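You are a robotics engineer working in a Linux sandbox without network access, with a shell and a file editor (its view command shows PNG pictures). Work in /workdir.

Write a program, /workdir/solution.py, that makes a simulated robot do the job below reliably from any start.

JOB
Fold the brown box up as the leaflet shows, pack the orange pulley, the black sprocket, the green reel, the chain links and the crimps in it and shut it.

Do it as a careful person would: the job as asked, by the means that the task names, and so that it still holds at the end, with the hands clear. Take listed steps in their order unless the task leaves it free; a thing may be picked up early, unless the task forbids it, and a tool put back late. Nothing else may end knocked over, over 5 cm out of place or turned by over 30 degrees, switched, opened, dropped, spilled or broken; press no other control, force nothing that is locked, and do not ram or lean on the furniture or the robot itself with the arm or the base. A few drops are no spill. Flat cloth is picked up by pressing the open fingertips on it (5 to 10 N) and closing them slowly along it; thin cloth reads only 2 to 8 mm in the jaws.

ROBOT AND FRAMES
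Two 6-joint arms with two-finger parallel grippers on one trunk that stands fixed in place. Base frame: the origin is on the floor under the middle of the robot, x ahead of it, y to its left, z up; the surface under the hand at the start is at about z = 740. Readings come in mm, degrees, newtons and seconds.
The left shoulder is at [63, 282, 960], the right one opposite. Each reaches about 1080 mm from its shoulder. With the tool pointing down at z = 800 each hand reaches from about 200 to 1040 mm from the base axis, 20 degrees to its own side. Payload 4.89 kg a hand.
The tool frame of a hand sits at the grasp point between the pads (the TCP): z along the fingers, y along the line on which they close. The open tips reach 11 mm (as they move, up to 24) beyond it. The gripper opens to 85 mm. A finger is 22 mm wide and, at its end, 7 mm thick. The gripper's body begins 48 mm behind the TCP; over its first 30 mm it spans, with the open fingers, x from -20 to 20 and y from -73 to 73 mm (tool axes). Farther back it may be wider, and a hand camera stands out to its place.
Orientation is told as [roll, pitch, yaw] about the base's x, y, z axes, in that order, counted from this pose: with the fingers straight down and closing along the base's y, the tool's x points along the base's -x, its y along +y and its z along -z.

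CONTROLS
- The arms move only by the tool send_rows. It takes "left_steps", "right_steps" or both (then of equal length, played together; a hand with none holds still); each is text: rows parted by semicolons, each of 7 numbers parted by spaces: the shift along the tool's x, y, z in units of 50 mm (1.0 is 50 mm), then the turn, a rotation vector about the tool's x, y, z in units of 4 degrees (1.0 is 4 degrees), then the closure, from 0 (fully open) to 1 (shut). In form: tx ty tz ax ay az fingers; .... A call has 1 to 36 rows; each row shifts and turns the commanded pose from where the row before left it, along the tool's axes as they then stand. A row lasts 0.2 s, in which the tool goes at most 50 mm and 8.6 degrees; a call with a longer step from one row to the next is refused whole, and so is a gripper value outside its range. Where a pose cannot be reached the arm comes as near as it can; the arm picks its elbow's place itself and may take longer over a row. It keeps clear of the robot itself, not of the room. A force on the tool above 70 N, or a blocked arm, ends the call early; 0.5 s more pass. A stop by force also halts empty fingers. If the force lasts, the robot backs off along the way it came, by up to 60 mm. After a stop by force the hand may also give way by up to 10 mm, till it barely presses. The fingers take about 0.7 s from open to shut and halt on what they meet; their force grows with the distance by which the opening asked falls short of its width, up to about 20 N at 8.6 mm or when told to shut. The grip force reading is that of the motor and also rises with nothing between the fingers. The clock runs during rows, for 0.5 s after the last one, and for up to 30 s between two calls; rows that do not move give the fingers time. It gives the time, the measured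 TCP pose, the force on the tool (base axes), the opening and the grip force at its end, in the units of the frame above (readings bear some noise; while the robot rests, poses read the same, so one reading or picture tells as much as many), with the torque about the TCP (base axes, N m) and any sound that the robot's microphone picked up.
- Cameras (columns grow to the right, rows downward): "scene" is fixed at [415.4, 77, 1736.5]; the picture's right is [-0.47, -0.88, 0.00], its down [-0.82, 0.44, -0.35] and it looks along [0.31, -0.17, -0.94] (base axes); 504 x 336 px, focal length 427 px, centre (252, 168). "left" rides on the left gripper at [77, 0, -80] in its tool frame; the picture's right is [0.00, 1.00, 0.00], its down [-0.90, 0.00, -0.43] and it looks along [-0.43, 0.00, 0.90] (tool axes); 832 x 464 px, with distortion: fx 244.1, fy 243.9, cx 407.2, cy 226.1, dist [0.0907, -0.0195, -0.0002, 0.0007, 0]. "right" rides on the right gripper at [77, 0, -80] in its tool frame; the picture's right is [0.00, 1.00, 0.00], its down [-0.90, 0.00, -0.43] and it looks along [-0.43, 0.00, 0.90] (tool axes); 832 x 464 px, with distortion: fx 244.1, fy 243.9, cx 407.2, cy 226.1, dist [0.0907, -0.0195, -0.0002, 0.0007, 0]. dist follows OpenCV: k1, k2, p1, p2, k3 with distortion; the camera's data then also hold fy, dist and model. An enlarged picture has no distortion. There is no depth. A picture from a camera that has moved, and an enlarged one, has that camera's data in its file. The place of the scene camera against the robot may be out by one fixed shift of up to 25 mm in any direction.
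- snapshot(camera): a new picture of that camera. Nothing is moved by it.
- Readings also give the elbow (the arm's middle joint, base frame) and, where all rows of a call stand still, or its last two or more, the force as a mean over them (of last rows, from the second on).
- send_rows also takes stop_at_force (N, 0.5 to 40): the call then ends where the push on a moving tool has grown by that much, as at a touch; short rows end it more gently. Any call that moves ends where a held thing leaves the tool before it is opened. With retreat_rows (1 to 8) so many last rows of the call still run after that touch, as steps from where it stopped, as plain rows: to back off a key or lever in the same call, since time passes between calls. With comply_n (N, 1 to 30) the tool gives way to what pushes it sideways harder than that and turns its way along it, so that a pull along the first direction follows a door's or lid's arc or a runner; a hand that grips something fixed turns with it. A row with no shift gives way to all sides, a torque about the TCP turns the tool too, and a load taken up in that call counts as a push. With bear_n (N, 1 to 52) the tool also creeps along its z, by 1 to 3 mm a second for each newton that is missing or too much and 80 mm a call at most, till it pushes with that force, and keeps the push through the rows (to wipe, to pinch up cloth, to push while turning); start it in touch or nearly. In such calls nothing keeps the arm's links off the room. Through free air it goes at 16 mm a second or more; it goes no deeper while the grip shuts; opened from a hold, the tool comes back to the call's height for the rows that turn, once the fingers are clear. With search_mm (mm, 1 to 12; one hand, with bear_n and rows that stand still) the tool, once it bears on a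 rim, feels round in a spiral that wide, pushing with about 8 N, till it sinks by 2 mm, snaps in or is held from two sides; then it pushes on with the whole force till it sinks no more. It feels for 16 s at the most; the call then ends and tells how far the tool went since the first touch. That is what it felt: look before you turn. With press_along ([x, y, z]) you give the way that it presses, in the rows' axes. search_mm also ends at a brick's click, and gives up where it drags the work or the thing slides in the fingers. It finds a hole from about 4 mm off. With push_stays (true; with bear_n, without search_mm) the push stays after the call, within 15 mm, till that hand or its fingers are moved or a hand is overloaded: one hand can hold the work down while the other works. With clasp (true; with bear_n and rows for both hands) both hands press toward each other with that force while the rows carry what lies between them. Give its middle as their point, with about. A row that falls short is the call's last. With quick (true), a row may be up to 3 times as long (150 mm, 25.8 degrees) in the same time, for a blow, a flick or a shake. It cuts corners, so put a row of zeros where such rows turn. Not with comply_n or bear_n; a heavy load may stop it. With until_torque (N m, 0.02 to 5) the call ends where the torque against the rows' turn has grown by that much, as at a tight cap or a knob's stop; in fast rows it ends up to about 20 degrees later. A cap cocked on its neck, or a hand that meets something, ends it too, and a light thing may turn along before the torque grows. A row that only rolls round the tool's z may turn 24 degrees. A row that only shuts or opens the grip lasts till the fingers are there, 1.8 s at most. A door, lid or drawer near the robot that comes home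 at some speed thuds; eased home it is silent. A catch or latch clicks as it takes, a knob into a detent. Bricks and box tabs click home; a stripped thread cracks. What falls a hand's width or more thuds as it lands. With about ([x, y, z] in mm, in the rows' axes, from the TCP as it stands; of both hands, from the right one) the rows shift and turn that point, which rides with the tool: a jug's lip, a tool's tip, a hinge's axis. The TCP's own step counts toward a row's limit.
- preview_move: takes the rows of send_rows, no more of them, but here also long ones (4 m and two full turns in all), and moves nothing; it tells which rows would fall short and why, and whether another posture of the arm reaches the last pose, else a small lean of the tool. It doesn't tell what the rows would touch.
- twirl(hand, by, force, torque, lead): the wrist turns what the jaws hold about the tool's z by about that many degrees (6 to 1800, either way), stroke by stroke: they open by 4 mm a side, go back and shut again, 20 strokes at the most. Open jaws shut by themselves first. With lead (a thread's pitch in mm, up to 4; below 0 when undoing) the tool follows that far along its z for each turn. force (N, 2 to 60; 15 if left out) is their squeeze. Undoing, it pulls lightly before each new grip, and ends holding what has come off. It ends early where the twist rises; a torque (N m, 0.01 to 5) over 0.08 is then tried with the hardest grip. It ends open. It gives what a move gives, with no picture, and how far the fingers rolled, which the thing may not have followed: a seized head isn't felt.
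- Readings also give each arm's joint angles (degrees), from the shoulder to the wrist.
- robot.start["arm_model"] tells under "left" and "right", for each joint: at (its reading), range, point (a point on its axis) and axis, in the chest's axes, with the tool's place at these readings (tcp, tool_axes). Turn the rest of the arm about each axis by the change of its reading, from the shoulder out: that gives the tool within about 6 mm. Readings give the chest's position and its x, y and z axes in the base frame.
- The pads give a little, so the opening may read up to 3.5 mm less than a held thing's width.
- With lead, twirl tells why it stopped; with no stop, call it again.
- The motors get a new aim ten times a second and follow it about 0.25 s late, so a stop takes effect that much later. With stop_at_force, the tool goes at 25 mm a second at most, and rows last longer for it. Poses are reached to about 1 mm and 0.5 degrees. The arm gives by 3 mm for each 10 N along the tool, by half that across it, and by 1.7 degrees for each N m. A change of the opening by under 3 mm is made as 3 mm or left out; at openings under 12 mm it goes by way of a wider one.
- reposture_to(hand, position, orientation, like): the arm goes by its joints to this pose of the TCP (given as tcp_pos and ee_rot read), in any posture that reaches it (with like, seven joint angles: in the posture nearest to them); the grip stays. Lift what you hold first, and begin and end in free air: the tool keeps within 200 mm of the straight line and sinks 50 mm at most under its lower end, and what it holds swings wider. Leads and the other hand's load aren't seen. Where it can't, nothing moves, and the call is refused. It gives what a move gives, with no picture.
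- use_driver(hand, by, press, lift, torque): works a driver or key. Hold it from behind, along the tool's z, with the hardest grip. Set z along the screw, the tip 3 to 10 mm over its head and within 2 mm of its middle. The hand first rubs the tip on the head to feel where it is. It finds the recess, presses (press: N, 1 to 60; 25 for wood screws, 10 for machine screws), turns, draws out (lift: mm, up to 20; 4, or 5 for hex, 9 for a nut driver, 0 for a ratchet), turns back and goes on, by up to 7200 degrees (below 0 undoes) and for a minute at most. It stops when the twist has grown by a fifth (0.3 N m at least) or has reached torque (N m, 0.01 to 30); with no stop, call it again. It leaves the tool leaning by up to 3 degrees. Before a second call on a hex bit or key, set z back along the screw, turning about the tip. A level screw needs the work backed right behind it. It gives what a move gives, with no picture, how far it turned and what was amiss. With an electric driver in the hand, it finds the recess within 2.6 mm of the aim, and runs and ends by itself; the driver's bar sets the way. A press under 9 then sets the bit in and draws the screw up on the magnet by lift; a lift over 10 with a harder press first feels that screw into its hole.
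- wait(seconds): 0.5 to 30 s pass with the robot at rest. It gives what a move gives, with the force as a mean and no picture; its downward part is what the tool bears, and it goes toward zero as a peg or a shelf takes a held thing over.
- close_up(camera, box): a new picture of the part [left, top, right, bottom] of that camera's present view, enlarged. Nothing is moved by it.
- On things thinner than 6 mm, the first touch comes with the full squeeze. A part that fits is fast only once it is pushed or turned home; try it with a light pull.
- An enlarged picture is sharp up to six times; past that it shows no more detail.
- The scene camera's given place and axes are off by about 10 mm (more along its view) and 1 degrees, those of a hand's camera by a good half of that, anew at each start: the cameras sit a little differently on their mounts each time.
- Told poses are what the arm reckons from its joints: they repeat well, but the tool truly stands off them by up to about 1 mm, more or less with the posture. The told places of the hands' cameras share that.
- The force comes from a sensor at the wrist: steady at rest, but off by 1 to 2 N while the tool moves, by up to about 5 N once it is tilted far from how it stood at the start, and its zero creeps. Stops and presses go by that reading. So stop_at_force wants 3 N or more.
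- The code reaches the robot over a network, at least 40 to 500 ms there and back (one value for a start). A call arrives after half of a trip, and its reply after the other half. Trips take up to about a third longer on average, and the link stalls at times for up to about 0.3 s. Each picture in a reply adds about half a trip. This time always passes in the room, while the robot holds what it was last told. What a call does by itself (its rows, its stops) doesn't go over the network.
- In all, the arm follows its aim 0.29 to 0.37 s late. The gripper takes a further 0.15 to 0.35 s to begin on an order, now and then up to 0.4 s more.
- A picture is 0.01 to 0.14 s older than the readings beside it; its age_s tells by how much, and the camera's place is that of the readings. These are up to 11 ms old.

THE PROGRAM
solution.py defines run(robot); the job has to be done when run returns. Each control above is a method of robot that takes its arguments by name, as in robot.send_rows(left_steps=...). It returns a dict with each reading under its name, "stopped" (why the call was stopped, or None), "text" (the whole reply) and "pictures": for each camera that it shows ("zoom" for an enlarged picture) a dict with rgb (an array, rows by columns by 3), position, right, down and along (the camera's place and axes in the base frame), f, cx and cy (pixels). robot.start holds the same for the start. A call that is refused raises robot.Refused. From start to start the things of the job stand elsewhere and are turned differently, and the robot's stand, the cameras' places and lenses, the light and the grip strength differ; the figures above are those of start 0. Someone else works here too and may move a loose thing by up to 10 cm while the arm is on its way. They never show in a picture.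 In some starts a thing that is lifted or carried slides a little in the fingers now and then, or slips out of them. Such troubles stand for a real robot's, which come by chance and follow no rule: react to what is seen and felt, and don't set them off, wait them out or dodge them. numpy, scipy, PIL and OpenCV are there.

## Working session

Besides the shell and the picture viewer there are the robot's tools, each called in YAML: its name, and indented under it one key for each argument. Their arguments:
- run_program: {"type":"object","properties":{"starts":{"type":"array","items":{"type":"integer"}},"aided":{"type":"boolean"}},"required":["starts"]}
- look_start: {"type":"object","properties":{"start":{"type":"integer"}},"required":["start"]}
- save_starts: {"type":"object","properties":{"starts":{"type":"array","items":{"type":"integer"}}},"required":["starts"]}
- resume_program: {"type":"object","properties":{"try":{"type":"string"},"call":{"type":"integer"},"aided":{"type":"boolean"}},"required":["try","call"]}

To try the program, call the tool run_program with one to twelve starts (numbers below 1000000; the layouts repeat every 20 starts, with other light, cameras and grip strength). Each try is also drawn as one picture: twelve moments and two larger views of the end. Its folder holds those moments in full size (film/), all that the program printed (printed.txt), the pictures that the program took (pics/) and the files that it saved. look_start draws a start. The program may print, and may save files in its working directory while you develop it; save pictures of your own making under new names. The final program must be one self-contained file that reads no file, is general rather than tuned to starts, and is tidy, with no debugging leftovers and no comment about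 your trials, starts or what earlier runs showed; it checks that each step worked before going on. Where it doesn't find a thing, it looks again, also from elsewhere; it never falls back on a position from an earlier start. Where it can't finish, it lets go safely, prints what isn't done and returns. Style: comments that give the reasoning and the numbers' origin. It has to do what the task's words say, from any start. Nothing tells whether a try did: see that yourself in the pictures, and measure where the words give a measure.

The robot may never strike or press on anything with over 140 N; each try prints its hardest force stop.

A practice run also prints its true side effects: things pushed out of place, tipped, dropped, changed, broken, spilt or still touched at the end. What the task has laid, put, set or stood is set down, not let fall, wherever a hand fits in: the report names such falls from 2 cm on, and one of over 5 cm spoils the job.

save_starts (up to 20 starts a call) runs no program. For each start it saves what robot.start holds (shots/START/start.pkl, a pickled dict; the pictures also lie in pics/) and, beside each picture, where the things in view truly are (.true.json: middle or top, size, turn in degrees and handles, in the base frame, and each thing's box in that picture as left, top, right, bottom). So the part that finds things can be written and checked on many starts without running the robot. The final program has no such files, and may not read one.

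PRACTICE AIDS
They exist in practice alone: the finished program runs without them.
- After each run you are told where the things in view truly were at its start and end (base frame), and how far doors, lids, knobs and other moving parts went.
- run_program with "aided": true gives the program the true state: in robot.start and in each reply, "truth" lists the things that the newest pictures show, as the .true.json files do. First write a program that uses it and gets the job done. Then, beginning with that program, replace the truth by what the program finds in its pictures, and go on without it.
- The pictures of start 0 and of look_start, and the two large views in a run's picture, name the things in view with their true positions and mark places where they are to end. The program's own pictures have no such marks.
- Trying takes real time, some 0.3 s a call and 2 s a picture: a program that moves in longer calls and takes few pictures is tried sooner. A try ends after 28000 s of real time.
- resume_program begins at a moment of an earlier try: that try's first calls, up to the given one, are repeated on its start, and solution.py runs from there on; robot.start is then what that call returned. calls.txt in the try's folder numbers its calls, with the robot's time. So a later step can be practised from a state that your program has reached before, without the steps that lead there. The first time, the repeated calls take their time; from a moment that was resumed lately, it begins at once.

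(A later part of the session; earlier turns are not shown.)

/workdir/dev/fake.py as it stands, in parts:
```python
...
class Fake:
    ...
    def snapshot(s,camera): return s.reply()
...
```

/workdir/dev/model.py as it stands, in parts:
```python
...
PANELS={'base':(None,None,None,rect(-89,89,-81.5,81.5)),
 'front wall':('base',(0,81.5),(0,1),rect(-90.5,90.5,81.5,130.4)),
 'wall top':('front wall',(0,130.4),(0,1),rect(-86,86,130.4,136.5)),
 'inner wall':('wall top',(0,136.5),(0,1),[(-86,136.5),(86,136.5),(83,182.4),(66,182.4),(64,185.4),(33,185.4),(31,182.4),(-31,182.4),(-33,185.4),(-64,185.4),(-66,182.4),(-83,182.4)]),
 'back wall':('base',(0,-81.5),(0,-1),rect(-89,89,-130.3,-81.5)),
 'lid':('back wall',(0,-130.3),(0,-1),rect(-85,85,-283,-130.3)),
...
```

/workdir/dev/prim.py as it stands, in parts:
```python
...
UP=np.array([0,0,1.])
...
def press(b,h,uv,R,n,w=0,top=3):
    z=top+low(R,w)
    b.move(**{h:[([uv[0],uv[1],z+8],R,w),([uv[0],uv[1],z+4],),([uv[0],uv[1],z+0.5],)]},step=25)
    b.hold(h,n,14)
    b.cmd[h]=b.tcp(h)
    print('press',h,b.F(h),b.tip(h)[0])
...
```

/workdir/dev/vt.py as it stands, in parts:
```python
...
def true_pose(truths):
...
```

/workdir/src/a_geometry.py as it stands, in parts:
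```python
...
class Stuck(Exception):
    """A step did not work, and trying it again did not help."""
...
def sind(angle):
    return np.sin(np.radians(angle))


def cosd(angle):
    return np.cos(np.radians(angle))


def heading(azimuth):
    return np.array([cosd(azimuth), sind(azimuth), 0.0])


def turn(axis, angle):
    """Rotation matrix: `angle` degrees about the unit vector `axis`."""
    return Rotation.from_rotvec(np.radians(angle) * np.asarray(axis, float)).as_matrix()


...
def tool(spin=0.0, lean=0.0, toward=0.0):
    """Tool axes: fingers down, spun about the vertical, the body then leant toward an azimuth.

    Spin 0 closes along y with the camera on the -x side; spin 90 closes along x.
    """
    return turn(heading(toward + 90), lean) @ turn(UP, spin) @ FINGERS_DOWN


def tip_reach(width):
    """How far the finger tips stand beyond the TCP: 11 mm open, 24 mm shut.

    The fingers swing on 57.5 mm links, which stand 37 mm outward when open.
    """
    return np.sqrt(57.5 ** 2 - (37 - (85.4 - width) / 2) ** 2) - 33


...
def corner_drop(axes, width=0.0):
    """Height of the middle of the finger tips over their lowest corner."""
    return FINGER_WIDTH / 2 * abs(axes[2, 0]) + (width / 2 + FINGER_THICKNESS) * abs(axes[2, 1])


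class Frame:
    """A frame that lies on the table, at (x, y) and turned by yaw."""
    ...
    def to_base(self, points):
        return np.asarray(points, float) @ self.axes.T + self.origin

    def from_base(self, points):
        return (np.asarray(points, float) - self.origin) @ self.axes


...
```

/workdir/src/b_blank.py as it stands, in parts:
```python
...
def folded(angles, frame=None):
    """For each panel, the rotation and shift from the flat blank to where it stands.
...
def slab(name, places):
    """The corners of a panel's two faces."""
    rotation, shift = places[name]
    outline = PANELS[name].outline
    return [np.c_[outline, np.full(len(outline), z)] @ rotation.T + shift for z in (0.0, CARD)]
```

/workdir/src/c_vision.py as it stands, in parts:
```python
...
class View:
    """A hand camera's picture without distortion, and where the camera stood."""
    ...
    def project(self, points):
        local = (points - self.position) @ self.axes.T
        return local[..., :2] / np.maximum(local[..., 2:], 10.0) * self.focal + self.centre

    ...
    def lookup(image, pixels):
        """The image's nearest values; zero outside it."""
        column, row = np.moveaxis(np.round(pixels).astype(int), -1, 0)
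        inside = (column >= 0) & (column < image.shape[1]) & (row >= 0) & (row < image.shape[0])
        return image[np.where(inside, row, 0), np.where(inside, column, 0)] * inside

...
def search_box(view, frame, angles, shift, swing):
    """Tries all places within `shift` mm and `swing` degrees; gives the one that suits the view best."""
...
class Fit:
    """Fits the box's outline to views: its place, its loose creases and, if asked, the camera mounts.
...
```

```bash
cd /workdir; cat > src/d_hands.py <<'E'


# ---------------------------------------------------------------- moving the hands

class Pose:
    """Where the middle of the finger tips is to be, the tool's axes and the opening.

    What is left out stays as it was.
    """

    def __init__(self, tip=None, axes=None, width=None):
        self.tip = None if tip is None else np.array(tip, float)
        self.axes, self.width = axes, width

    def after(self, other):
        return Pose(*(old if new is None else new for new, old in zip(vars(self).values(), vars(other).values())))


class Hands:
    """Both arms. Poses and forces are given in `frame`, which follows the box."""

    def __init__(self, robot):
        self.robot = robot
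        self.reading = robot.start
        self.frame = TABLE
        self.aim = {hand: self.tcp(hand) for hand in (LEFT, RIGHT)}
        self.width = {hand: min(85.0, self.opening(hand)) for hand in (LEFT, RIGHT)}
        self.zero = {hand: np.zeros(3) for hand in (LEFT, RIGHT)}
        self.bearing = set()
        self.clicks = 0

    def call(self, control, **arguments):
        self.reading = getattr(self.robot, control)(**arguments)
        for heard in re.findall(r'heard:(.*)', self.reading['text']):
            self.clicks += heard.count('click')
        return self.reading

    def wait(self, seconds):
        self.call('wait', seconds=seconds)

    def tcp(self, hand):
        angles = self.reading[hand + '_ee_rot']
        return (np.array(self.reading[hand + '_tcp_pos'], float),
                Rotation.from_euler('xyz', angles, degrees=True).as_matrix() @ FINGERS_DOWN)

    def opening(self, hand):
        return float(self.reading[hand + '_width'])

    def as_pose(self, tcp, width):
        position, axes = tcp
        return Pose(self.frame.from_base(position + axes[:, 2] * tip_reach(width)), self.frame.axes.T @ axes, width)

    def pose(self, hand):
        return self.as_pose(self.tcp(hand), self.opening(hand))

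    def aimed(self, hand):
        return self.as_pose(self.aim[hand], self.width[hand])

    def force(self, hand):
        """The push on the tool, counted from where it last stood free."""
        return (np.array(self.reading[hand + '_wrist_force'], float) - self.zero[hand]) @ self.frame.axes

    def steps(self, hand, path, step, swing):
        """The path cut into rows, as TCP poses with their openings."""
        rows, here = [], self.aimed(hand)
        for goal in path:
            goal = goal.after(here)
            twist = Rotation.from_matrix(here.axes.T @ goal.axes).as_rotvec()
            count = max(1.0, np.linalg.norm(goal.tip - here.tip) / step, np.degrees(np.linalg.norm(twist)) / swing)
            count = int(np.ceil(count - 1e-6))
            for part in np.arange(1, count + 1) / count:
                axes = self.frame.axes @ here.axes @ Rotation.from_rotvec(twist * part).as_matrix()
                width = here.width + (goal.width - here.width) * part
                tip = self.frame.to_base(here.tip + (goal.tip - here.tip) * part)
                rows.append((tip - axes[:, 2] * tip_reach(width), axes, width))
            here = goal
        return rows

    def move(self, hand, *path, step=35.0, swing=8.0, carrying=False, **options):
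        """Moves through the poses, at most `step` mm and `swing` degrees a row.

        Gives True if the move ended at a touch that was asked for, or at the loss of what is carried.
        """
        rows = self.steps(hand, path, step, swing)
        while rows:
            text = []
            for position, axes, width in rows[:36]:
                last_position, last_axes = self.aim[hand]
                twist = np.degrees(Rotation.from_matrix(last_axes.T @ axes).as_rotvec())
                numbers = [*(position - last_position) @ last_axes / 50, *twist / 4, np.clip(1 - width / 85, 0, 1)]
                text.append(' '.join('%.5f' % number for number in numbers))
                self.aim[hand], self.width[hand] = (position, axes), width
            stopped = self.call('send_rows', **{hand + '_steps': ';'.join(text)}, **options)['stopped']
            if not stopped:
                rows = rows[36:]
                continue
            row = re.search(r'row (\d+)', stopped)
            done = min(int(row.group(1)), len(text)) if row else len(text)
            self.aim[hand], self.width[hand] = self.tcp(hand), rows[done - 1][2]
            if 'left the tool' in stopped and not carrying:
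                # Card that slides between the fingers is taken for a thing let slip.
                rows = rows[max(1, min(done, len(rows)) - 1):]
            elif 'left the tool' in stopped or 'stop_at_force' in options:
                return True
            else:
                raise Stuck('the %s hand was stopped (%s)' % (hand, stopped))
        return False

    def go(self, hand, *path, **options):
        """Moves through free air and comes to rest; takes the aim and the force's zero from there."""
        stopped = self.move(hand, *path, Pose(), Pose(), **options)
        self.aim[hand] = self.tcp(hand)
        self.zero[hand] = np.array(self.reading[hand + '_wrist_force'], float)
        return stopped

    def shift(self, hand, offset, width=None, **options):
        self.go(hand, Pose(self.aimed(hand).tip + offset, width=width), **options)

    def bear(self, hand, force):
        """Presses straight down from just above a surface, and keeps pressing while the other hand works."""
        down = self.aim[hand][1].T @ -UP
        self.bearing.add(hand)
        for _ in range(3):
            self.move(hand, *[Pose()] * 14, bear_n=force, push_stays=True, press_along=[float(d) for d in down])
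            self.aim[hand] = self.tcp(hand)
            if self.force(hand)[2] > 0.7 * force:
                return
        raise Stuck('the %s hand found nothing to press on' % hand)

    def let_up(self, hand, height=15.0):
        """Ends a press. The arm gives by up to 27 mm under it, which has to be taken back first."""
        self.aim[hand] = self.tcp(hand)
        self.shift(hand, UP * (height + 25), step=10)
        self.bearing.discard(hand)
E
cat > src/e_job.py <<'E'


# ---------------------------------------------------------------- the job

class Edge:
    """A flap that lies flat, as the shut fingers meet it.

    The fingers close along the flap, so that the back of one finger faces its edge. A place is
    given by that finger's outer corner: how far out from the crease, and how high.
    """

    def __init__(self, crease, azimuth, length, spin):
        self.crease = np.array([*crease, 0.0])
        self.outward = heading(azimuth)
        self.length = length
        self.axes = tool(spin)

    def at(self, out, z):
        return Pose(self.crease + self.outward * (out + FINGER_THICKNESS) + UP * z, self.axes, 0)


class Job:
    def __init__(self, robot):
        self.robot = robot
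        self.hands = Hands(robot)
        self.mounts = {LEFT: np.zeros(6), RIGHT: np.zeros(6)}
        self.angles = {}            # creases as last seen or expected
        self.doubts = {}            # how far, in degrees, the loose ones may be off
        self.viewpoint = None
        self.table_edge = self.board = None

    # ------------------------------------------------------------ looking

    def view(self, hand):
        return View(hand, self.robot.snapshot(camera=hand)['pictures'][hand], self.mounts[hand])

    def expect(self, name, angle, doubt=None):
        self.angles[name] = angle
        self.doubts.pop(name, None)
        if doubt:
            self.doubts[name] = doubt

    def locate(self, hand, shift=120, swing=40):
        """Finds the box in a new picture, near its last place or else farther off."""
        view, frame = self.view(hand), self.hands.frame
        fit = Fit([view], frame, self.angles, self.doubts)
        if not fit.sound():
            fit = Fit([view], search_box(view, frame, self.angles, shift, swing), self.angles, self.doubts)
        if fit.sound():
            self.hands.frame, self.angles = fit.frame, fit.angles
        return fit

    def look(self, hand, *path):
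        """Goes to the last of these poses and finds the box from there, or else from nearby."""
        self.hands.go(hand, *path)
        away = np.array([0, -40 if hand == RIGHT else 40, 0])
        for offset in (None, UP * 60, away - [50, 0, 0], [50, 0, 0] - away):
            if offset is not None:
                self.hands.shift(hand, offset)
            fit = self.locate(hand)
            if fit.sound():
                return fit
        raise Stuck('the box cannot be made out')

    def find_blank(self):
        """Looks over the table from high up till the flat blank shows."""
        hands = self.hands
        hands.frame = TABLE
        hands.go(LEFT, Pose((560, 260, 290), tool(), 85))
        for x, y in ((640, -230), (540, -230), (720, -330), (640, -80)):
            hands.go(RIGHT, Pose((x, y, 290), tool(), 85))
            view = self.view(RIGHT)
            fit = Fit([view], search_box(view, Frame(x + 60, y + 60, 0), {}, 220, 45), {}, {})
            if fit.sound():
                hands.frame = fit.frame
                return view
        raise Stuck('the flat box cannot be found')

    def survey(self):
        """Finds the blank, the table's edge and the board, and measures how the cameras are mounted.

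        The blank serves as the target: only the true mounts make its outline agree between
        views with the hand spun and leant in different ways.
        """
        hands = self.hands
        stations = {
            RIGHT: [Pose((-10, -68, 210), tool()), Pose((0, -140, 190), tool(80)),
                    Pose((-30, -100, 120), tool(0, 25, 180)), Pose((0, -40, 190), tool(-80))],
            LEFT: [Pose((-70, 90, 210), tool(0, 15, 135)), Pose((-50, 90, 190), tool(-70, 15, 135)),
                   Pose((-50, 110, 120), tool(0, 25, 170)), Pose((-50, 60, 190), tool(60, 30, 100))]}
        for _ in range(3):
            views = [self.find_blank()]
            for hand, poses in stations.items():
                for pose in poses:
                    hands.go(hand, pose)
                    views.append(self.view(hand))
                self.park(hand)
            fit = Fit(views, hands.frame, {}, {}, self.mounts)
            if fit.sound():         # it is not if the blank was moved meanwhile
                self.mounts, hands.frame = fit.mounts, fit.frame
                self.table_edge, self.board = map_table(views, fit.frame)
                if self.board:
                    return
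        raise Stuck('the views of the table do not agree')

    def park(self, hand):
        side = 1 if hand == LEFT else -1
        self.hands.go(hand, Pose((-120, 260 * side, 220), tool()))

    # ------------------------------------------------------------ holding and shifting the box

    def slide_to(self, goal, grip_v):
        """Slides the box over the table under the right hand's open finger tips."""
        hands = self.hands
        for _ in range(5):
            self.look(RIGHT, Pose((-10, grip_v, 200), tool(), 85))
            error = hands.frame.pose - goal.pose
            if np.hypot(*error[:2]) < 5 and abs(error[2]) < 2:
                return
            hands.go(RIGHT, Pose((0, grip_v, 70)))
            if hands.move(RIGHT, Pose((0, grip_v, 6)), step=10, stop_at_force=6):
                hands.let_up(RIGHT, 40)
                continue
            # 10 N is enough for the tips to hold the card against the table's friction. The
            # first ten rows stand still while that builds up.
            here = hands.aimed(RIGHT)
            hands.move(RIGHT, *[Pose()] * 10,
                       Pose(hands.frame.from_base(goal.to_base(here.tip)), hands.frame.axes.T @ goal.axes @ here.axes),
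                       step=10, swing=2, bear_n=10)
            hands.frame = goal
            hands.let_up(RIGHT, 40)
        raise Stuck('the box does not slide to the working place')

    def hold_down(self, hand, v, axes, viewpoint):
        """Pins the box to the table with one hand's shut fingers; the other hand then finds it anew.

        Lifting a flap by its edge pushes the box along with up to 20 N, so this takes 48 N.
        """
        hands, other = self.hands, RIGHT if hand == LEFT else LEFT
        z = CARD + corner_drop(axes)
        for _ in range(3):
            hands.go(hand, Pose((0, v, z + 70), axes, 0))
            self.look(other, viewpoint)
            hands.go(hand, Pose((0, v, z + 70), axes))
            if not hands.move(hand, Pose((0, v, z + 2)), step=10, stop_at_force=6):
                hands.bear(hand, 48)
                self.look(other, viewpoint)
                if np.hypot(*(hands.pose(hand).tip[:2] - (0, v))) < 10:
                    return
            hands.let_up(hand, 50)
        raise Stuck('the box cannot be held down')

    # ------------------------------------------------------------ folding a flap that lies flat

    def feel_table(self, hand, edge):
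        """Sets the finger down outside the edge; gives the height at which it stands.

        Beyond the table's edge it meets nothing and ends a little under the card, which suits.
        """
        out = edge.length + 9
        self.hands.go(hand, edge.at(out, 25), edge.at(out, 6), step=25)
        self.hands.move(hand, edge.at(out, -3), step=2, stop_at_force=4)
        return self.hands.pose(hand).tip[2]

    def lift_edge(self, hand, edge, overlap):
        """Presses the finger against the edge and takes it up by friction, through 48 degrees.

        `overlap` is how far the finger is sent into the edge; the arm gives by 1 mm for each
        2 N. If the edge slips off, it has mostly risen a little and is easier to catch.
        """
        hands, length = self.hands, edge.length
        ground = self.feel_table(hand, edge)
        for _ in range(4):
            hands.move(hand, edge.at(length - overlap, ground), step=3)
            # The finger rises a little less than the edge, so that the edge ends up on its back.
            hands.move(hand, *[edge.at(length * cosd(a) - overlap * min(1, 1.5 - a / 60),
                                       ground + length * sind(a) * (1 - 0.15 * (a / 48) ** 3))
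                               for a in np.arange(2.4, 48.1, 2.4)], step=5)
            if hands.force(hand) @ edge.outward > 2.5:
                return ground
            hands.go(hand, edge.at(length + 9, hands.aimed(hand).tip[2]), edge.at(length + 9, ground + 1), step=10)
            hands.move(hand, edge.at(length + 9, ground))
            overlap += 1.5
        raise Stuck('a flap cannot be lifted off the table')

    def crease(self, edge, angle):
        """Folds a flap well past upright with the right hand: card springs back by two fifths."""
        hands, length = self.hands, edge.length
        radius = length - 10
        self.lift_edge(RIGHT, edge, 9 if edge.outward[0] < -0.5 else 10)
        path = [edge.at(length * cosd(a) + CARD / 2 * sind(a), min(radius, length * sind(a) - 10))
                for a in (60, 70, 80)]
        path += [edge.at(radius * cosd(a) + CARD / 2 * sind(a), radius * sind(a) + CARD / 2 * (1 - cosd(a)))
                 for a in [*range(90, angle - 4, 10), angle]]
        hands.move(RIGHT, *path, step=7)
        hands.wait(8)               # the longer it is held, the less it springs back
        pressed = hands.force(RIGHT)[2] > 1.5
        hands.go(RIGHT, edge.at(-12, radius), edge.at(-4, length + 12), edge.at(0, length + 40), step=10)
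        return pressed

    def fold_up(self, name, edge, angle, viewpoint):
        for _ in range(2):
            self.hands.go(RIGHT, edge.at(edge.length + 9, 90))
            pressed = self.crease(edge, angle)
            if pressed:
                self.expect(name, 0.6 * angle - 7, 10)
            self.look(RIGHT, viewpoint)
            if pressed:
                return
        raise Stuck('the %s does not fold' % name)

    # ------------------------------------------------------------ the leaflet's steps

    def place_blank(self):
        """Squares the blank up where both hands reach all round it.

        The near flaps then overhang the table by 25 to 37 mm, so a finger gets under their edges,
        and there are 35 mm for a finger between the blank and the board.
        """
        self.slide_to(Frame(self.table_edge + 100, self.board.near_y - 220, 0), -35)

    def fold_sides(self):
        """Leaflet 2: the left hand holds the base, the right one folds the sides up."""
        self.hands.go(RIGHT, BACK_VIEW)
        self.hands.go(LEFT, Pose((0, 80, 120), tool(0, 37, 90), 0))
        self.hold_down(LEFT, 22, tool(0, 37, 90), BACK_VIEW)
        for name, s in SIDES.items():
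            self.fold_up(name + ' side', Edge((s * SIDE_U, -20), 90 - 90 * s, SIDE_HEIGHT, 90), 150, BACK_VIEW)

    def fold_ear(self, hand, s, end, axes, squeeze):
        """Folds an ear of the side at sign s; `end` is +1 for the front and -1 for the back.

        The shut fingers sweep it in by 75 degrees, 30 mm from its crease. One finger then carries
        on while the other goes round outside the side, and ear and side are pinched together to
        an opening of `squeeze`: a push alone would only fold the side open again.
        """
        hands, radius = self.hands, 30

        def at(u, v, width=0, z=18):
            """u: the inner finger's pad; v: the fingers' edge toward the box's middle."""
            return Pose((s * (u + width / 2), end * (v + FINGER_WIDTH / 2), z), axes, width)

        hands.go(hand, at(128, EAR_V + radius, z=85), at(128, EAR_V + radius), step=25)
        hands.move(hand, *[at(SIDE_U + 9 - radius * sind(a), EAR_V + radius * cosd(a) + CARD / 2 * sind(a))
                           for a in range(-15, 76, 15)], step=7)
        pushed = hands.force(hand)[1] * end > 2
        u, v = SIDE_U - radius, EAR_V + CARD / 2 + radius * cosd(75)
        path = [at(u, v, 8), at(u, v, 116 - u)]
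        for a in range(90, 151, 15):
            u = SIDE_U - radius * sind(a) + CARD / 2 * cosd(a)
            path.append(at(u, EAR_V + radius * cosd(a) + CARD / 2 * sind(a), 116 - u - max(0, a - 105) / 3))
        hands.move(hand, *path, step=7)
        v = EAR_V - radius - 8
        hands.move(hand, *[at(SIDE_U - 1 - squeeze / 2, v, squeeze)] * 4, step=4)
        hands.go(hand, at(70, v, 42), at(70, v, 42, z=85), step=12)
        return pushed

    def fold_ears(self, hand, end, axes, squeeze, viewpoint):
        for name, s in reversed(SIDES.items()):
            ear = name + (' front ear' if end > 0 else ' back ear')
            if not self.fold_ear(hand, s, end, axes, squeeze):
                raise Stuck('the %s does not fold' % ear)
            self.expect(ear, 92, 8)
            self.look(hand, viewpoint)

    def fold_back_ears(self):
        """Leaflet 3. These are pinched tight, so that they stay in and the back wall can stand."""
        self.fold_ears(RIGHT, -1, tool(90), 7, BACK_VIEW)

    def fold_front_ears(self):
        """Leaflet 3, with the hands' parts swapped. These must stay square to end up in the roll."""
        hands = self.hands
        hands.let_up(LEFT, 12)
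        hands.go(LEFT, Pose((0, 90, 100)), Pose((0, 170, 130), tool(0, 20, 90)), FRONT_VIEW)
        hands.go(RIGHT, Pose((0, -130, 150), tool()), Pose((0, -90, 120), tool(0, 37, 270), 0))
        self.hold_down(RIGHT, -30, tool(0, 37, 270), FRONT_VIEW)
        self.fold_ears(LEFT, 1, tool(-90, 20, 90), 16, FRONT_VIEW)

    def raise_front_wall(self):
        """Leaflet 4: brings the front wall upright, with the inner wall level over the ears."""
        hands = self.hands
        hands.go(LEFT, Pose((0, 200, 100), tool(), 0))
        inner = Edge((0, RIDGE_V + 3), 90, INNER_END - RIDGE_V - 3, 0)
        both = Edge((0, WALL_V), 90, INNER_END - WALL_V, 0)
        # A push on the edge bends the outermost crease first. That leaves the edge 14 mm up.
        ground = self.lift_edge(LEFT, inner, 9)
        hands.go(LEFT, both.at(both.length + 9, 30), both.at(both.length + 9, ground + 1), step=10)
        length = both.length - 7
        hands.move(LEFT, both.at(length, ground + 1), step=3)
        hands.move(LEFT, *[both.at((length - a / 12) * cosd(a + 5), ground + 1 + (length - a / 5) * sind(a))
                           for a in np.arange(1.5, 60.1, 1.5)], step=5)
        hands.move(LEFT, both.at(15, 70), both.at(-5, 65), both.at(-20, 58), both.at(-32, 54), step=6)
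        if hands.force(LEFT)[2] < 2.5:
            raise Stuck('the front wall does not rise')

    def roll_front_wall(self):
        """Leaflet 5: rolls the inner wall down over the ears till its two tabs click into the base."""
        hands = self.hands

        def straddle(inner, outer, z):
            return Pose((0, (inner + outer) / 2, z), width=outer - inner)

        # One finger keeps the inner wall down while the other opens to the outside of the front
        # wall. Sinking and shutting then folds the one against the other.
        v = hands.pose(LEFT).tip[1]
        hands.move(LEFT, *[straddle(v, v + width, 57) for width in (8, 16, 24, 32, 40)], step=6)
        hands.move(LEFT, *[straddle(*place) for place in (
            (54, 88, 48), (54, 86, 38), (55, 85, 28), (60, 84, 22), (66, 84, 20), (71, 84, 20), (74, 83, 20))], step=4)
        # The left hand leans aside and keeps its hold, and the right one comes to press on the ridge.
        v = WALL_V - 3.2
        hands.move(LEFT, Pose((0, v, 20), width=17), Pose((-30, v, 18), tool(0, 25, 180)), Pose((-30, v, 14), width=12),
                   step=5, swing=3)
        hands.let_up(RIGHT, 12)
        hands.go(RIGHT, Pose((10, -60, 90)), Pose((90, -40, 110), tool(90, 10, 0)), Pose((55, v - 1, 90)),
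                 Pose((55, v - 1, 64)))
        hands.move(RIGHT, Pose((55, v - 1, 45)), step=2, stop_at_force=4)
        # The tabs bear on the base and drop in as the pinch sweeps them over their slots.
        clicks = hands.clicks
        for force in (30, 30, 40, 48):
            hands.bear(RIGHT, force)
            for width in (0, 14):
                if hands.clicks < clicks + 2:
                    hands.move(LEFT, *[Pose(width=width)] * 5)
            if hands.clicks >= clicks + 2:
                break
        else:
            raise Stuck('the tabs of the front wall do not click home')
        hands.move(LEFT, *[Pose(width=30)] * 3)
        hands.let_up(RIGHT, 40)
        for name, angle in (('front wall', 89.5), ('ridge', 82), ('inner wall', 97)):
            self.expect(name, angle)
        for name in SIDES:
            self.expect(name + ' side', 89)
            self.expect(name + ' front ear', 90)
        hands.go(RIGHT, Pose((55, -60, 140)), Pose((-10, -200, 200), tool()))
        hands.go(LEFT, Pose((-30, v, 110)), step=15)
        self.park(LEFT)

    def fold_lid_flaps(self):
        """Leaflet 6. The box first slides toward the board, so that the left hand reaches the lid."""
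        hands = self.hands
        self.slide_to(Frame(self.table_edge + 105, self.board.near_y - 150, 0), -205)
        hands.go(RIGHT, LID_VIEW)
        hands.go(LEFT, Pose((0, -60, 130), tool(0, 42, 90), 0))
        self.hold_down(LEFT, -200, tool(0, 42, 90), LID_VIEW)
        for name, s in SIDES.items():
            self.fold_up(name + ' wing', Edge((s * WING_U, -235), 90 - 90 * s, WING_HEIGHT, 90), 155, LID_VIEW)
        # The flap has to stay at 96 degrees or more to pass inside the front wall: it is pressed flat.
        self.fold_up('flap', Edge((0, FLAP_V), 270, FLAP_HEIGHT, 0), 178, LID_VIEW)

    @staticmethod
    def behind_lid(wall, lid, gap=0.0):
        """The shut right hand on the lid's outside, 27 mm from its end, with the creases at these angles.

        Until the lid is as steep as the fingers, its end rides on their back instead.
        """
        def direction(angle):
            return np.array([0, -cosd(angle), sind(angle)])

        axes = tool(0, 30, 270)
        end = (np.array([0, -WALL_V, CARD / 2]) + (-LID_V - WALL_V) * direction(wall)
               + (LID_V - FLAP_V) * direction(wall + lid))
        slope = max(60, wall + lid)
        out = direction(slope - 90)
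        across, along = abs(axes[:, 1] @ out), axes[:, 2] @ out
        finger = max(FINGER_THICKNESS * across, KNUCKLE * across + 6 * along)
        return Pose(end - 27 * direction(slope) + out * (CARD / 2 + gap + finger), axes, 0)

    def raise_back_wall(self):
        """Leaflet 7: the left hand holds the base, the right one stands the back wall and lid up."""
        hands = self.hands
        hands.let_up(LEFT, 30)
        hands.go(LEFT, Pose((0, -150, 130)), Pose((0, 30, 130), tool(-90, 30, 90)))
        self.hold_down(LEFT, 5, tool(-90, 30, 90), LID_VIEW)
        hinge = np.array([0, -WALL_V, CARD / 2])

        def on_wing(angle, width, back=0.0):
            swung = turn([-1, 0, 0], angle)
            axes = swung @ tool(90, 30, 270)
            return Pose(hinge + swung @ ([-WING_U, -215, 15] - hinge) - axes[:, 2] * back, axes, width)

        # No finger gets under the lid as it lies. Swung up to 60 degrees by a wing, it stays at 23.
        hands.go(RIGHT, on_wing(0, 30, 80), on_wing(0, 30), step=20)
        hands.move(RIGHT, *[on_wing(0, 0)] * 3)
        hands.move(RIGHT, *[on_wing(a, 0) for a in range(3, 61, 3)], step=10)
        hands.wait(3)
        hands.move(RIGHT, *[on_wing(a, 0) for a in range(57, 26, -3)], step=20)
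        hands.go(RIGHT, *[on_wing(27, 30)] * 2, on_wing(27, 30, 70), step=20)
        self.expect('back wall', 23, 10)
        self.look(RIGHT, Pose((0, -300, 230), tool(90), 0))
        start = self.behind_lid(self.angles['back wall'], 0, 20)
        hands.go(RIGHT, Pose(start.tip + [0, -25, 100], start.axes), Pose(start.tip + [0, -15, 0]), start, step=25)
        hands.move(RIGHT, *[self.behind_lid(*a) for a in ((25, 0), (35, 5), (50, 10), (65, 15), (75, 20), (85, 24))],
                   step=8)
        hands.wait(4)
        hands.go(RIGHT, *[self.behind_lid(*a) for a in ((65, 15), (50, 5), (35, 0))], self.behind_lid(35, 0, 25), step=15)
        self.expect('back wall', 43, 10)
        self.expect('lid', 4, 6)
        hands.let_up(LEFT, 70)
        self.look(LEFT, FRONT_VIEW)

    def shut_lid(self):
        """Leaflet 8."""
        hands = self.hands
        axes = tool(0, 45, 90)
        self.look(LEFT, FRONT_VIEW)
        start = self.behind_lid(self.angles['back wall'], self.angles['lid'], 25)
        hands.go(RIGHT, Pose(start.tip + [0, -25, 100], start.axes, 0), start, step=25)
        hands.go(LEFT, Pose((0, 74, RIDGE_Z + 40), axes, 0), Pose((0, 74, RIDGE_Z + 12)))
        hands.move(LEFT, Pose((0, 74, RIDGE_Z)), step=2, stop_at_force=4)
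        hands.bear(LEFT, 25)
        hands.move(RIGHT, *[self.behind_lid(*a) for a in ((40, 0), (50, 5), (65, 10), (80, 15), (88, 28), (90, 40), (90, 52))], step=8)
        hands.let_up(LEFT, -3)
        hands.go(LEFT, Pose((0, 150, 100)))
        hands.move(RIGHT, *[self.behind_lid(90, a) for a in range(56, 97, 4)], step=4, stop_at_force=12)
        hands.wait(2)
        hands.shift(RIGHT, UP * 100, step=15)
        self.expect('back wall', 90, 5)
        self.expect('lid', 90, 10)
        self.park(RIGHT)
        self.look(LEFT, FRONT_VIEW)

    def steps(self):
        return [self.survey, self.place_blank, self.fold_sides, self.fold_back_ears, self.fold_front_ears,
                self.raise_front_wall, self.roll_front_wall, self.fold_lid_flaps, self.raise_back_wall, self.shut_lid]


BACK_VIEW = Pose((0, -120, 160), tool(90), 0)
LID_VIEW = Pose((0, -290, 150), tool(90), 0)
FRONT_VIEW = Pose((0, 130, 150), tool(-90, 15, 90), 0)
E
cat >> src/c_vision.py <<'E'

    def sound(self):
        """True if every view bears the fit out, and together they fix the box's place."""
        return (all(agree >= 30 and deny <= 0.1 * agree for agree, deny in self.tallies)
                and max(self.sigma[:2]) < 1.0 and self.sigma[2] < 0.5)


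class Board:
    """The board that the parts lie on."""

    HEIGHT = 10.0

    def __init__(self, corners):
        self.corners = corners
        self.near_y = corners[:, 1].min()


def map_table(views, frame):
    """From views of the flat blank: the x of the table's front edge, and the board."""
    cell = 2.0
    x, y = np.mgrid[300:1100:cell, -600:500:cell]

    def votes(z, evidence):
        points = np.stack([x, y, np.full_like(x, z)], -1)
        total = np.zeros(x.shape)
        for view in views:
            ahead = (points - view.position) @ view.axes[2] > 50
            total += view.lookup(evidence(view), view.project(points)) * ahead
        return total

    # The table begins where, coming from the robot, most of the floor is behind and green ahead.
    green = votes(TABLE_Z, lambda view: view.table * 2.0 - (view.light > 50))
    blank = np.zeros(x.shape, np.uint8)
    for name in PANELS:
        corners = (slab(name, folded({}, frame))[0][:, :2] - (x[0, 0], y[0, 0])) / cell
        cv2.fillPoly(blank, [np.round(corners[:, ::-1]).astype(np.int32)], 1)
    blank = cv2.dilate(blank, np.ones((7, 7))) > 0
    near = (abs(y - frame.pose[1] - 50) < 350) & (x < frame.pose[0]) & ~blank
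    edge = x[np.argmin(np.cumsum((np.sign(green) * near).sum(1))), 0] + cell / 2

    wood = votes(TABLE_Z + Board.HEIGHT, lambda view: view.card * 1.0 - view.table) > 0
    wood &= ~blank & (x > edge + 20) & (y > frame.pose[1])
    wood = cv2.morphologyEx(wood.astype(np.uint8), cv2.MORPH_OPEN, np.ones((3, 3)))
    for contour in cv2.findContours(wood, cv2.RETR_EXTERNAL, cv2.CHAIN_APPROX_SIMPLE)[0]:
        box = cv2.minAreaRect(contour)
        if np.allclose(np.sort(box[1]) * cell, (150, 250), atol=30):        # the board's size
            return edge, Board(cv2.boxPoints(box)[:, ::-1] * cell + (x[0, 0], y[0, 0]))
    return edge, None
E
cat > /tmp/t1.py <<'E'
exec(open('/workdir/dev/vt.py').read())
for s in (102,107,110,113,114,120):
    L=pickle.load(open(f'/workdir/runs/034_start{s}/log.pkl','rb')); tp,_=true_pose([t for l in L for t in l['truth']])
    Z=np.zeros(6); V=[View(l['hand'],l['pic'],Z) for l in L]; del V[1]
    fit=Fit(V,Frame(*tp),{},{},{LEFT:Z,RIGHT:Z}); t=time.time()
    e,b=map_table(V,fit.frame); print(s,fit.frame.pose-tp,fit.sound(),e,b and b.corners.ravel().round(),'%.1f'%(time.time()-t))
E
python3 /tmp/t1.py
```

```text
102 [ 0.44  0.73 -0.14] True 631.0 [ 812.  336.  812.  498. 1042.  498. 1042.  336.] 0.3
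107 [ 0.8  -0.21 -0.24] True 431.0 [526.  98. 526. 262. 778. 262. 778.  98.] 0.2
110 [ 0.17 -0.44 -0.17] True 531.0 [773. 287. 702. 393. 909. 532. 980. 427.] 0.2
113 [-1.46  0.29  0.14] True 479.0 [824.  47. 572.  50. 574. 215. 826. 212.] 0.2
114 [-0.2  -0.26 -0.01] True 531.0 [626. 148. 626. 316. 876. 316. 876. 148.] 0.2
120 [-0.04  0.05  0.01] True 531.0 [874.  47. 622.  50. 624. 215. 875. 212.] 0.2
```

```bash
cd /workdir; ls; ls src dev runs | head -150; wc src/*
```

```text
dev
pics
runs
shots
solution.py
src
start0
dev:
base.py
chk.py
exp.py
exp018.py
fake.py
kin.py
last.sh
mk.sh
model.py
mont.py
prim.py
search.py
vis.py
vt.py

runs:
002_start0
003_start3
004_start3
005_start3
006_start3
007_start3
008_start3
009_start3
010_start3
011_start3
012_start3
013_start3
014_start3
015_start3
016_start3
017_start3
018_start2
019_start2
020_start2
021_start2
022_start2
023_start2
024_start2
025_start2
026_start2
027_start2
028_start2
029_start2
030_start2
031_start2
032_start2
033_start2
034_start102
034_start107
034_start110
034_start113
034_start114
034_start120

src:
a_geometry.py
b_blank.py
c_vision.py
d_hands.py
e_job.py
   83   328  2406 src/a_geometry.py
   97   596  4598 src/b_blank.py
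  246  1467 12799 src/c_vision.py
  134   673  6122 src/d_hands.py
  430  2705 21525 src/e_job.py
  990  5769 47450 total
```

```bash
cd /workdir; cat src/a_geometry.py src/b_blank.py
```

```text
import re

import cv2
import numpy as np
from scipy.optimize import least_squares
from scipy.spatial.transform import Rotation

LEFT, RIGHT = 'left', 'right'
TABLE_Z = 740.0                 # given with the task; checked by touch before any fold
UP = np.array([0.0, 0.0, 1.0])


class Stuck(Exception):
    """A step did not work, and trying it again did not help."""


# ---------------------------------------------------------------- geometry

def sind(angle):
    return np.sin(np.radians(angle))


def cosd(angle):
    return np.cos(np.radians(angle))


def heading(azimuth):
    return np.array([cosd(azimuth), sind(azimuth), 0.0])


def turn(axis, angle):
    """Rotation matrix: `angle` degrees about the unit vector `axis`."""
    return Rotation.from_rotvec(np.radians(angle) * np.asarray(axis, float)).as_matrix()


def wrap(angle, period=360.0):
    return (angle + period / 2) % period - period / 2


FINGERS_DOWN = np.diag([-1.0, 1.0, -1.0])       # the tool's axes at roll = pitch = yaw = 0


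def tool(spin=0.0, lean=0.0, toward=0.0):
    """Tool axes: fingers down, spun about the vertical, the body then leant toward an azimuth.

    Spin 0 closes along y with the camera on the -x side; spin 90 closes along x.
    """
    return turn(heading(toward + 90), lean) @ turn(UP, spin) @ FINGERS_DOWN


def tip_reach(width):
    """How far the finger tips stand beyond the TCP: 11 mm open, 24 mm shut.

    The fingers swing on 57.5 mm links, which stand 37 mm outward when open.
    """
    return np.sqrt(57.5 ** 2 - (37 - (85.4 - width) / 2) ** 2) - 33


FINGER_WIDTH, FINGER_THICKNESS = 22.0, 7.5
KNUCKLE = 13.0                  # from pad face to the finger's back, from 6 mm above the tip on


def corner_drop(axes, width=0.0):
    """Height of the middle of the finger tips over their lowest corner."""
    return FINGER_WIDTH / 2 * abs(axes[2, 0]) + (width / 2 + FINGER_THICKNESS) * abs(axes[2, 1])


class Frame:
    """A frame that lies on the table, at (x, y) and turned by yaw."""

    def __init__(self, x=0.0, y=0.0, yaw=0.0):
        self.pose = np.array([x, y, yaw], float)
        self.origin = np.array([x, y, TABLE_Z])
        self.axes = turn(UP, yaw)

    def to_base(self, points):
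        return np.asarray(points, float) @ self.axes.T + self.origin

    def from_base(self, points):
        return (np.asarray(points, float) - self.origin) @ self.axes


TABLE = Frame()


# ---------------------------------------------------------------- the blank
# The box's frame has its origin under the middle of the base, v toward the front wall and u
# across. Sizes are in mm, measured on the flat blank with the hand cameras. The card is 3 mm
# thick and hinges in its middle plane.

CARD = 3.0
SIDE_U, WALL_V, EAR_V = 89.0, 81.5, 78.5        # creases of the sides, end walls and ears
WING_U, LID_V, FLAP_V = 85.0, -130.3, -283.0    # creases of the wings, the lid and its flap
RIDGE_V, INNER_V, INNER_END = 130.4, 136.5, 182.4
SIDE_HEIGHT, WING_HEIGHT, FLAP_HEIGHT = 48.0, 40.6, 37.0
RIDGE_Z = 52.0                                  # top of the rolled front wall
SIDES = {'near': -1, 'far': 1}                  # sign of u


def rectangle(u0, u1, v0, v1):
    return [(u0, v0), (u1, v0), (u1, v1), (u0, v1)]


def symmetric(half):
    return half + [(-u, v) for u, v in reversed(half)]


class Panel:
    """A flat piece of the blank: its outline, and the crease that ties it to its parent."""

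    def __init__(self, outline, parent=None, crease=(0, 0), outward=(0, 1)):
        self.outline = np.array(outline, float)
        self.parent = parent
        self.crease = np.array([crease[0], crease[1], CARD / 2])
        self.axis = np.array([outward[1], -outward[0], 0.0])
        # Points every 5 mm along the edges, clear of the corners, and the edges' directions.
        points, tangents = [], []
        for a, b in zip(self.outline, np.roll(self.outline, -1, axis=0)):
            length = np.linalg.norm(b - a)
            count = int((length - 2) // 5)
            for offset in (np.arange(count) - (count - 1) / 2) * 5:
                points.append((a + b) / 2 + (b - a) * offset / length)
                tangents.append((b - a) / length)
        self.edge = np.c_[points, np.full(len(points), CARD / 2)]
        self.tangent = np.c_[tangents, np.zeros(len(points))]


def make_panels():
    """The blank's panels, each after its parent."""
    panels = {
        'base': Panel(rectangle(-SIDE_U, SIDE_U, -WALL_V, WALL_V)),
        'front wall': Panel(rectangle(-90.5, 90.5, WALL_V, RIDGE_V), 'base', (0, WALL_V)),
        'ridge': Panel(rectangle(-86, 86, RIDGE_V, INNER_V), 'front wall', (0, RIDGE_V)),
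        'inner wall': Panel(symmetric([(86, INNER_V), (83, INNER_END), (66, INNER_END), (64, 185.4),
                                       (33, 185.4), (31, INNER_END)]), 'ridge', (0, INNER_V)),
        'back wall': Panel(rectangle(-SIDE_U, SIDE_U, LID_V, -WALL_V), 'base', (0, -WALL_V), (0, -1)),
        'lid': Panel(rectangle(-WING_U, WING_U, FLAP_V, LID_V), 'back wall', (0, LID_V), (0, -1)),
        'flap': Panel(symmetric([(80, FLAP_V), (68, FLAP_V - FLAP_HEIGHT)]), 'lid', (0, FLAP_V), (0, -1)),
    }
    for name, s in SIDES.items():
        def mirrored(outline):
            return [(s * u, v) for u, v in outline]
        panels[name + ' side'] = Panel(
            mirrored(rectangle(SIDE_U, SIDE_U + SIDE_HEIGHT, -EAR_V, EAR_V)), 'base', (s * SIDE_U, 0), (s, 0))
        panels[name + ' front ear'] = Panel(
            mirrored([(91.5, EAR_V), (135, EAR_V), (135, 118), (124.5, 137.3), (91.5, 137.3)]),
            name + ' side', (0, EAR_V))
        panels[name + ' back ear'] = Panel(
            mirrored([(92.3, -134), (125, -134), (135, -115), (135, -EAR_V), (92.3, -EAR_V)]),
            name + ' side', (0, -EAR_V), (0, -1))
        panels[name + ' wing'] = Panel(
            mirrored([(WING_U, -276), (125.6, -261.5), (125.6, -180), (117.3, -164.8), (108, -152), (101, -144),
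                      (93, -138.8), (WING_U, -137.3)]), 'lid', (s * WING_U, 0), (s, 0))
    return panels


PANELS = make_panels()


def folded(angles, frame=None):
    """For each panel, the rotation and shift from the flat blank to where it stands.

    Creases left out of `angles` are flat. The result is in the base frame if `frame` is given.
    """
    places = {'base': (frame.axes, frame.origin) if frame else (np.eye(3), np.zeros(3))}
    for name, panel in PANELS.items():
        if panel.parent:
            rotation, shift = places[panel.parent]
            if angles.get(name):
                fold = turn(panel.axis, angles[name])
                rotation, shift = rotation @ fold, rotation @ (panel.crease - fold @ panel.crease) + shift
            places[name] = rotation, shift
    return places


def slab(name, places):
    """The corners of a panel's two faces."""
    rotation, shift = places[name]
    outline = PANELS[name].outline
    return [np.c_[outline, np.full(len(outline), z)] @ rotation.T + shift for z in (0.0, CARD)]
```

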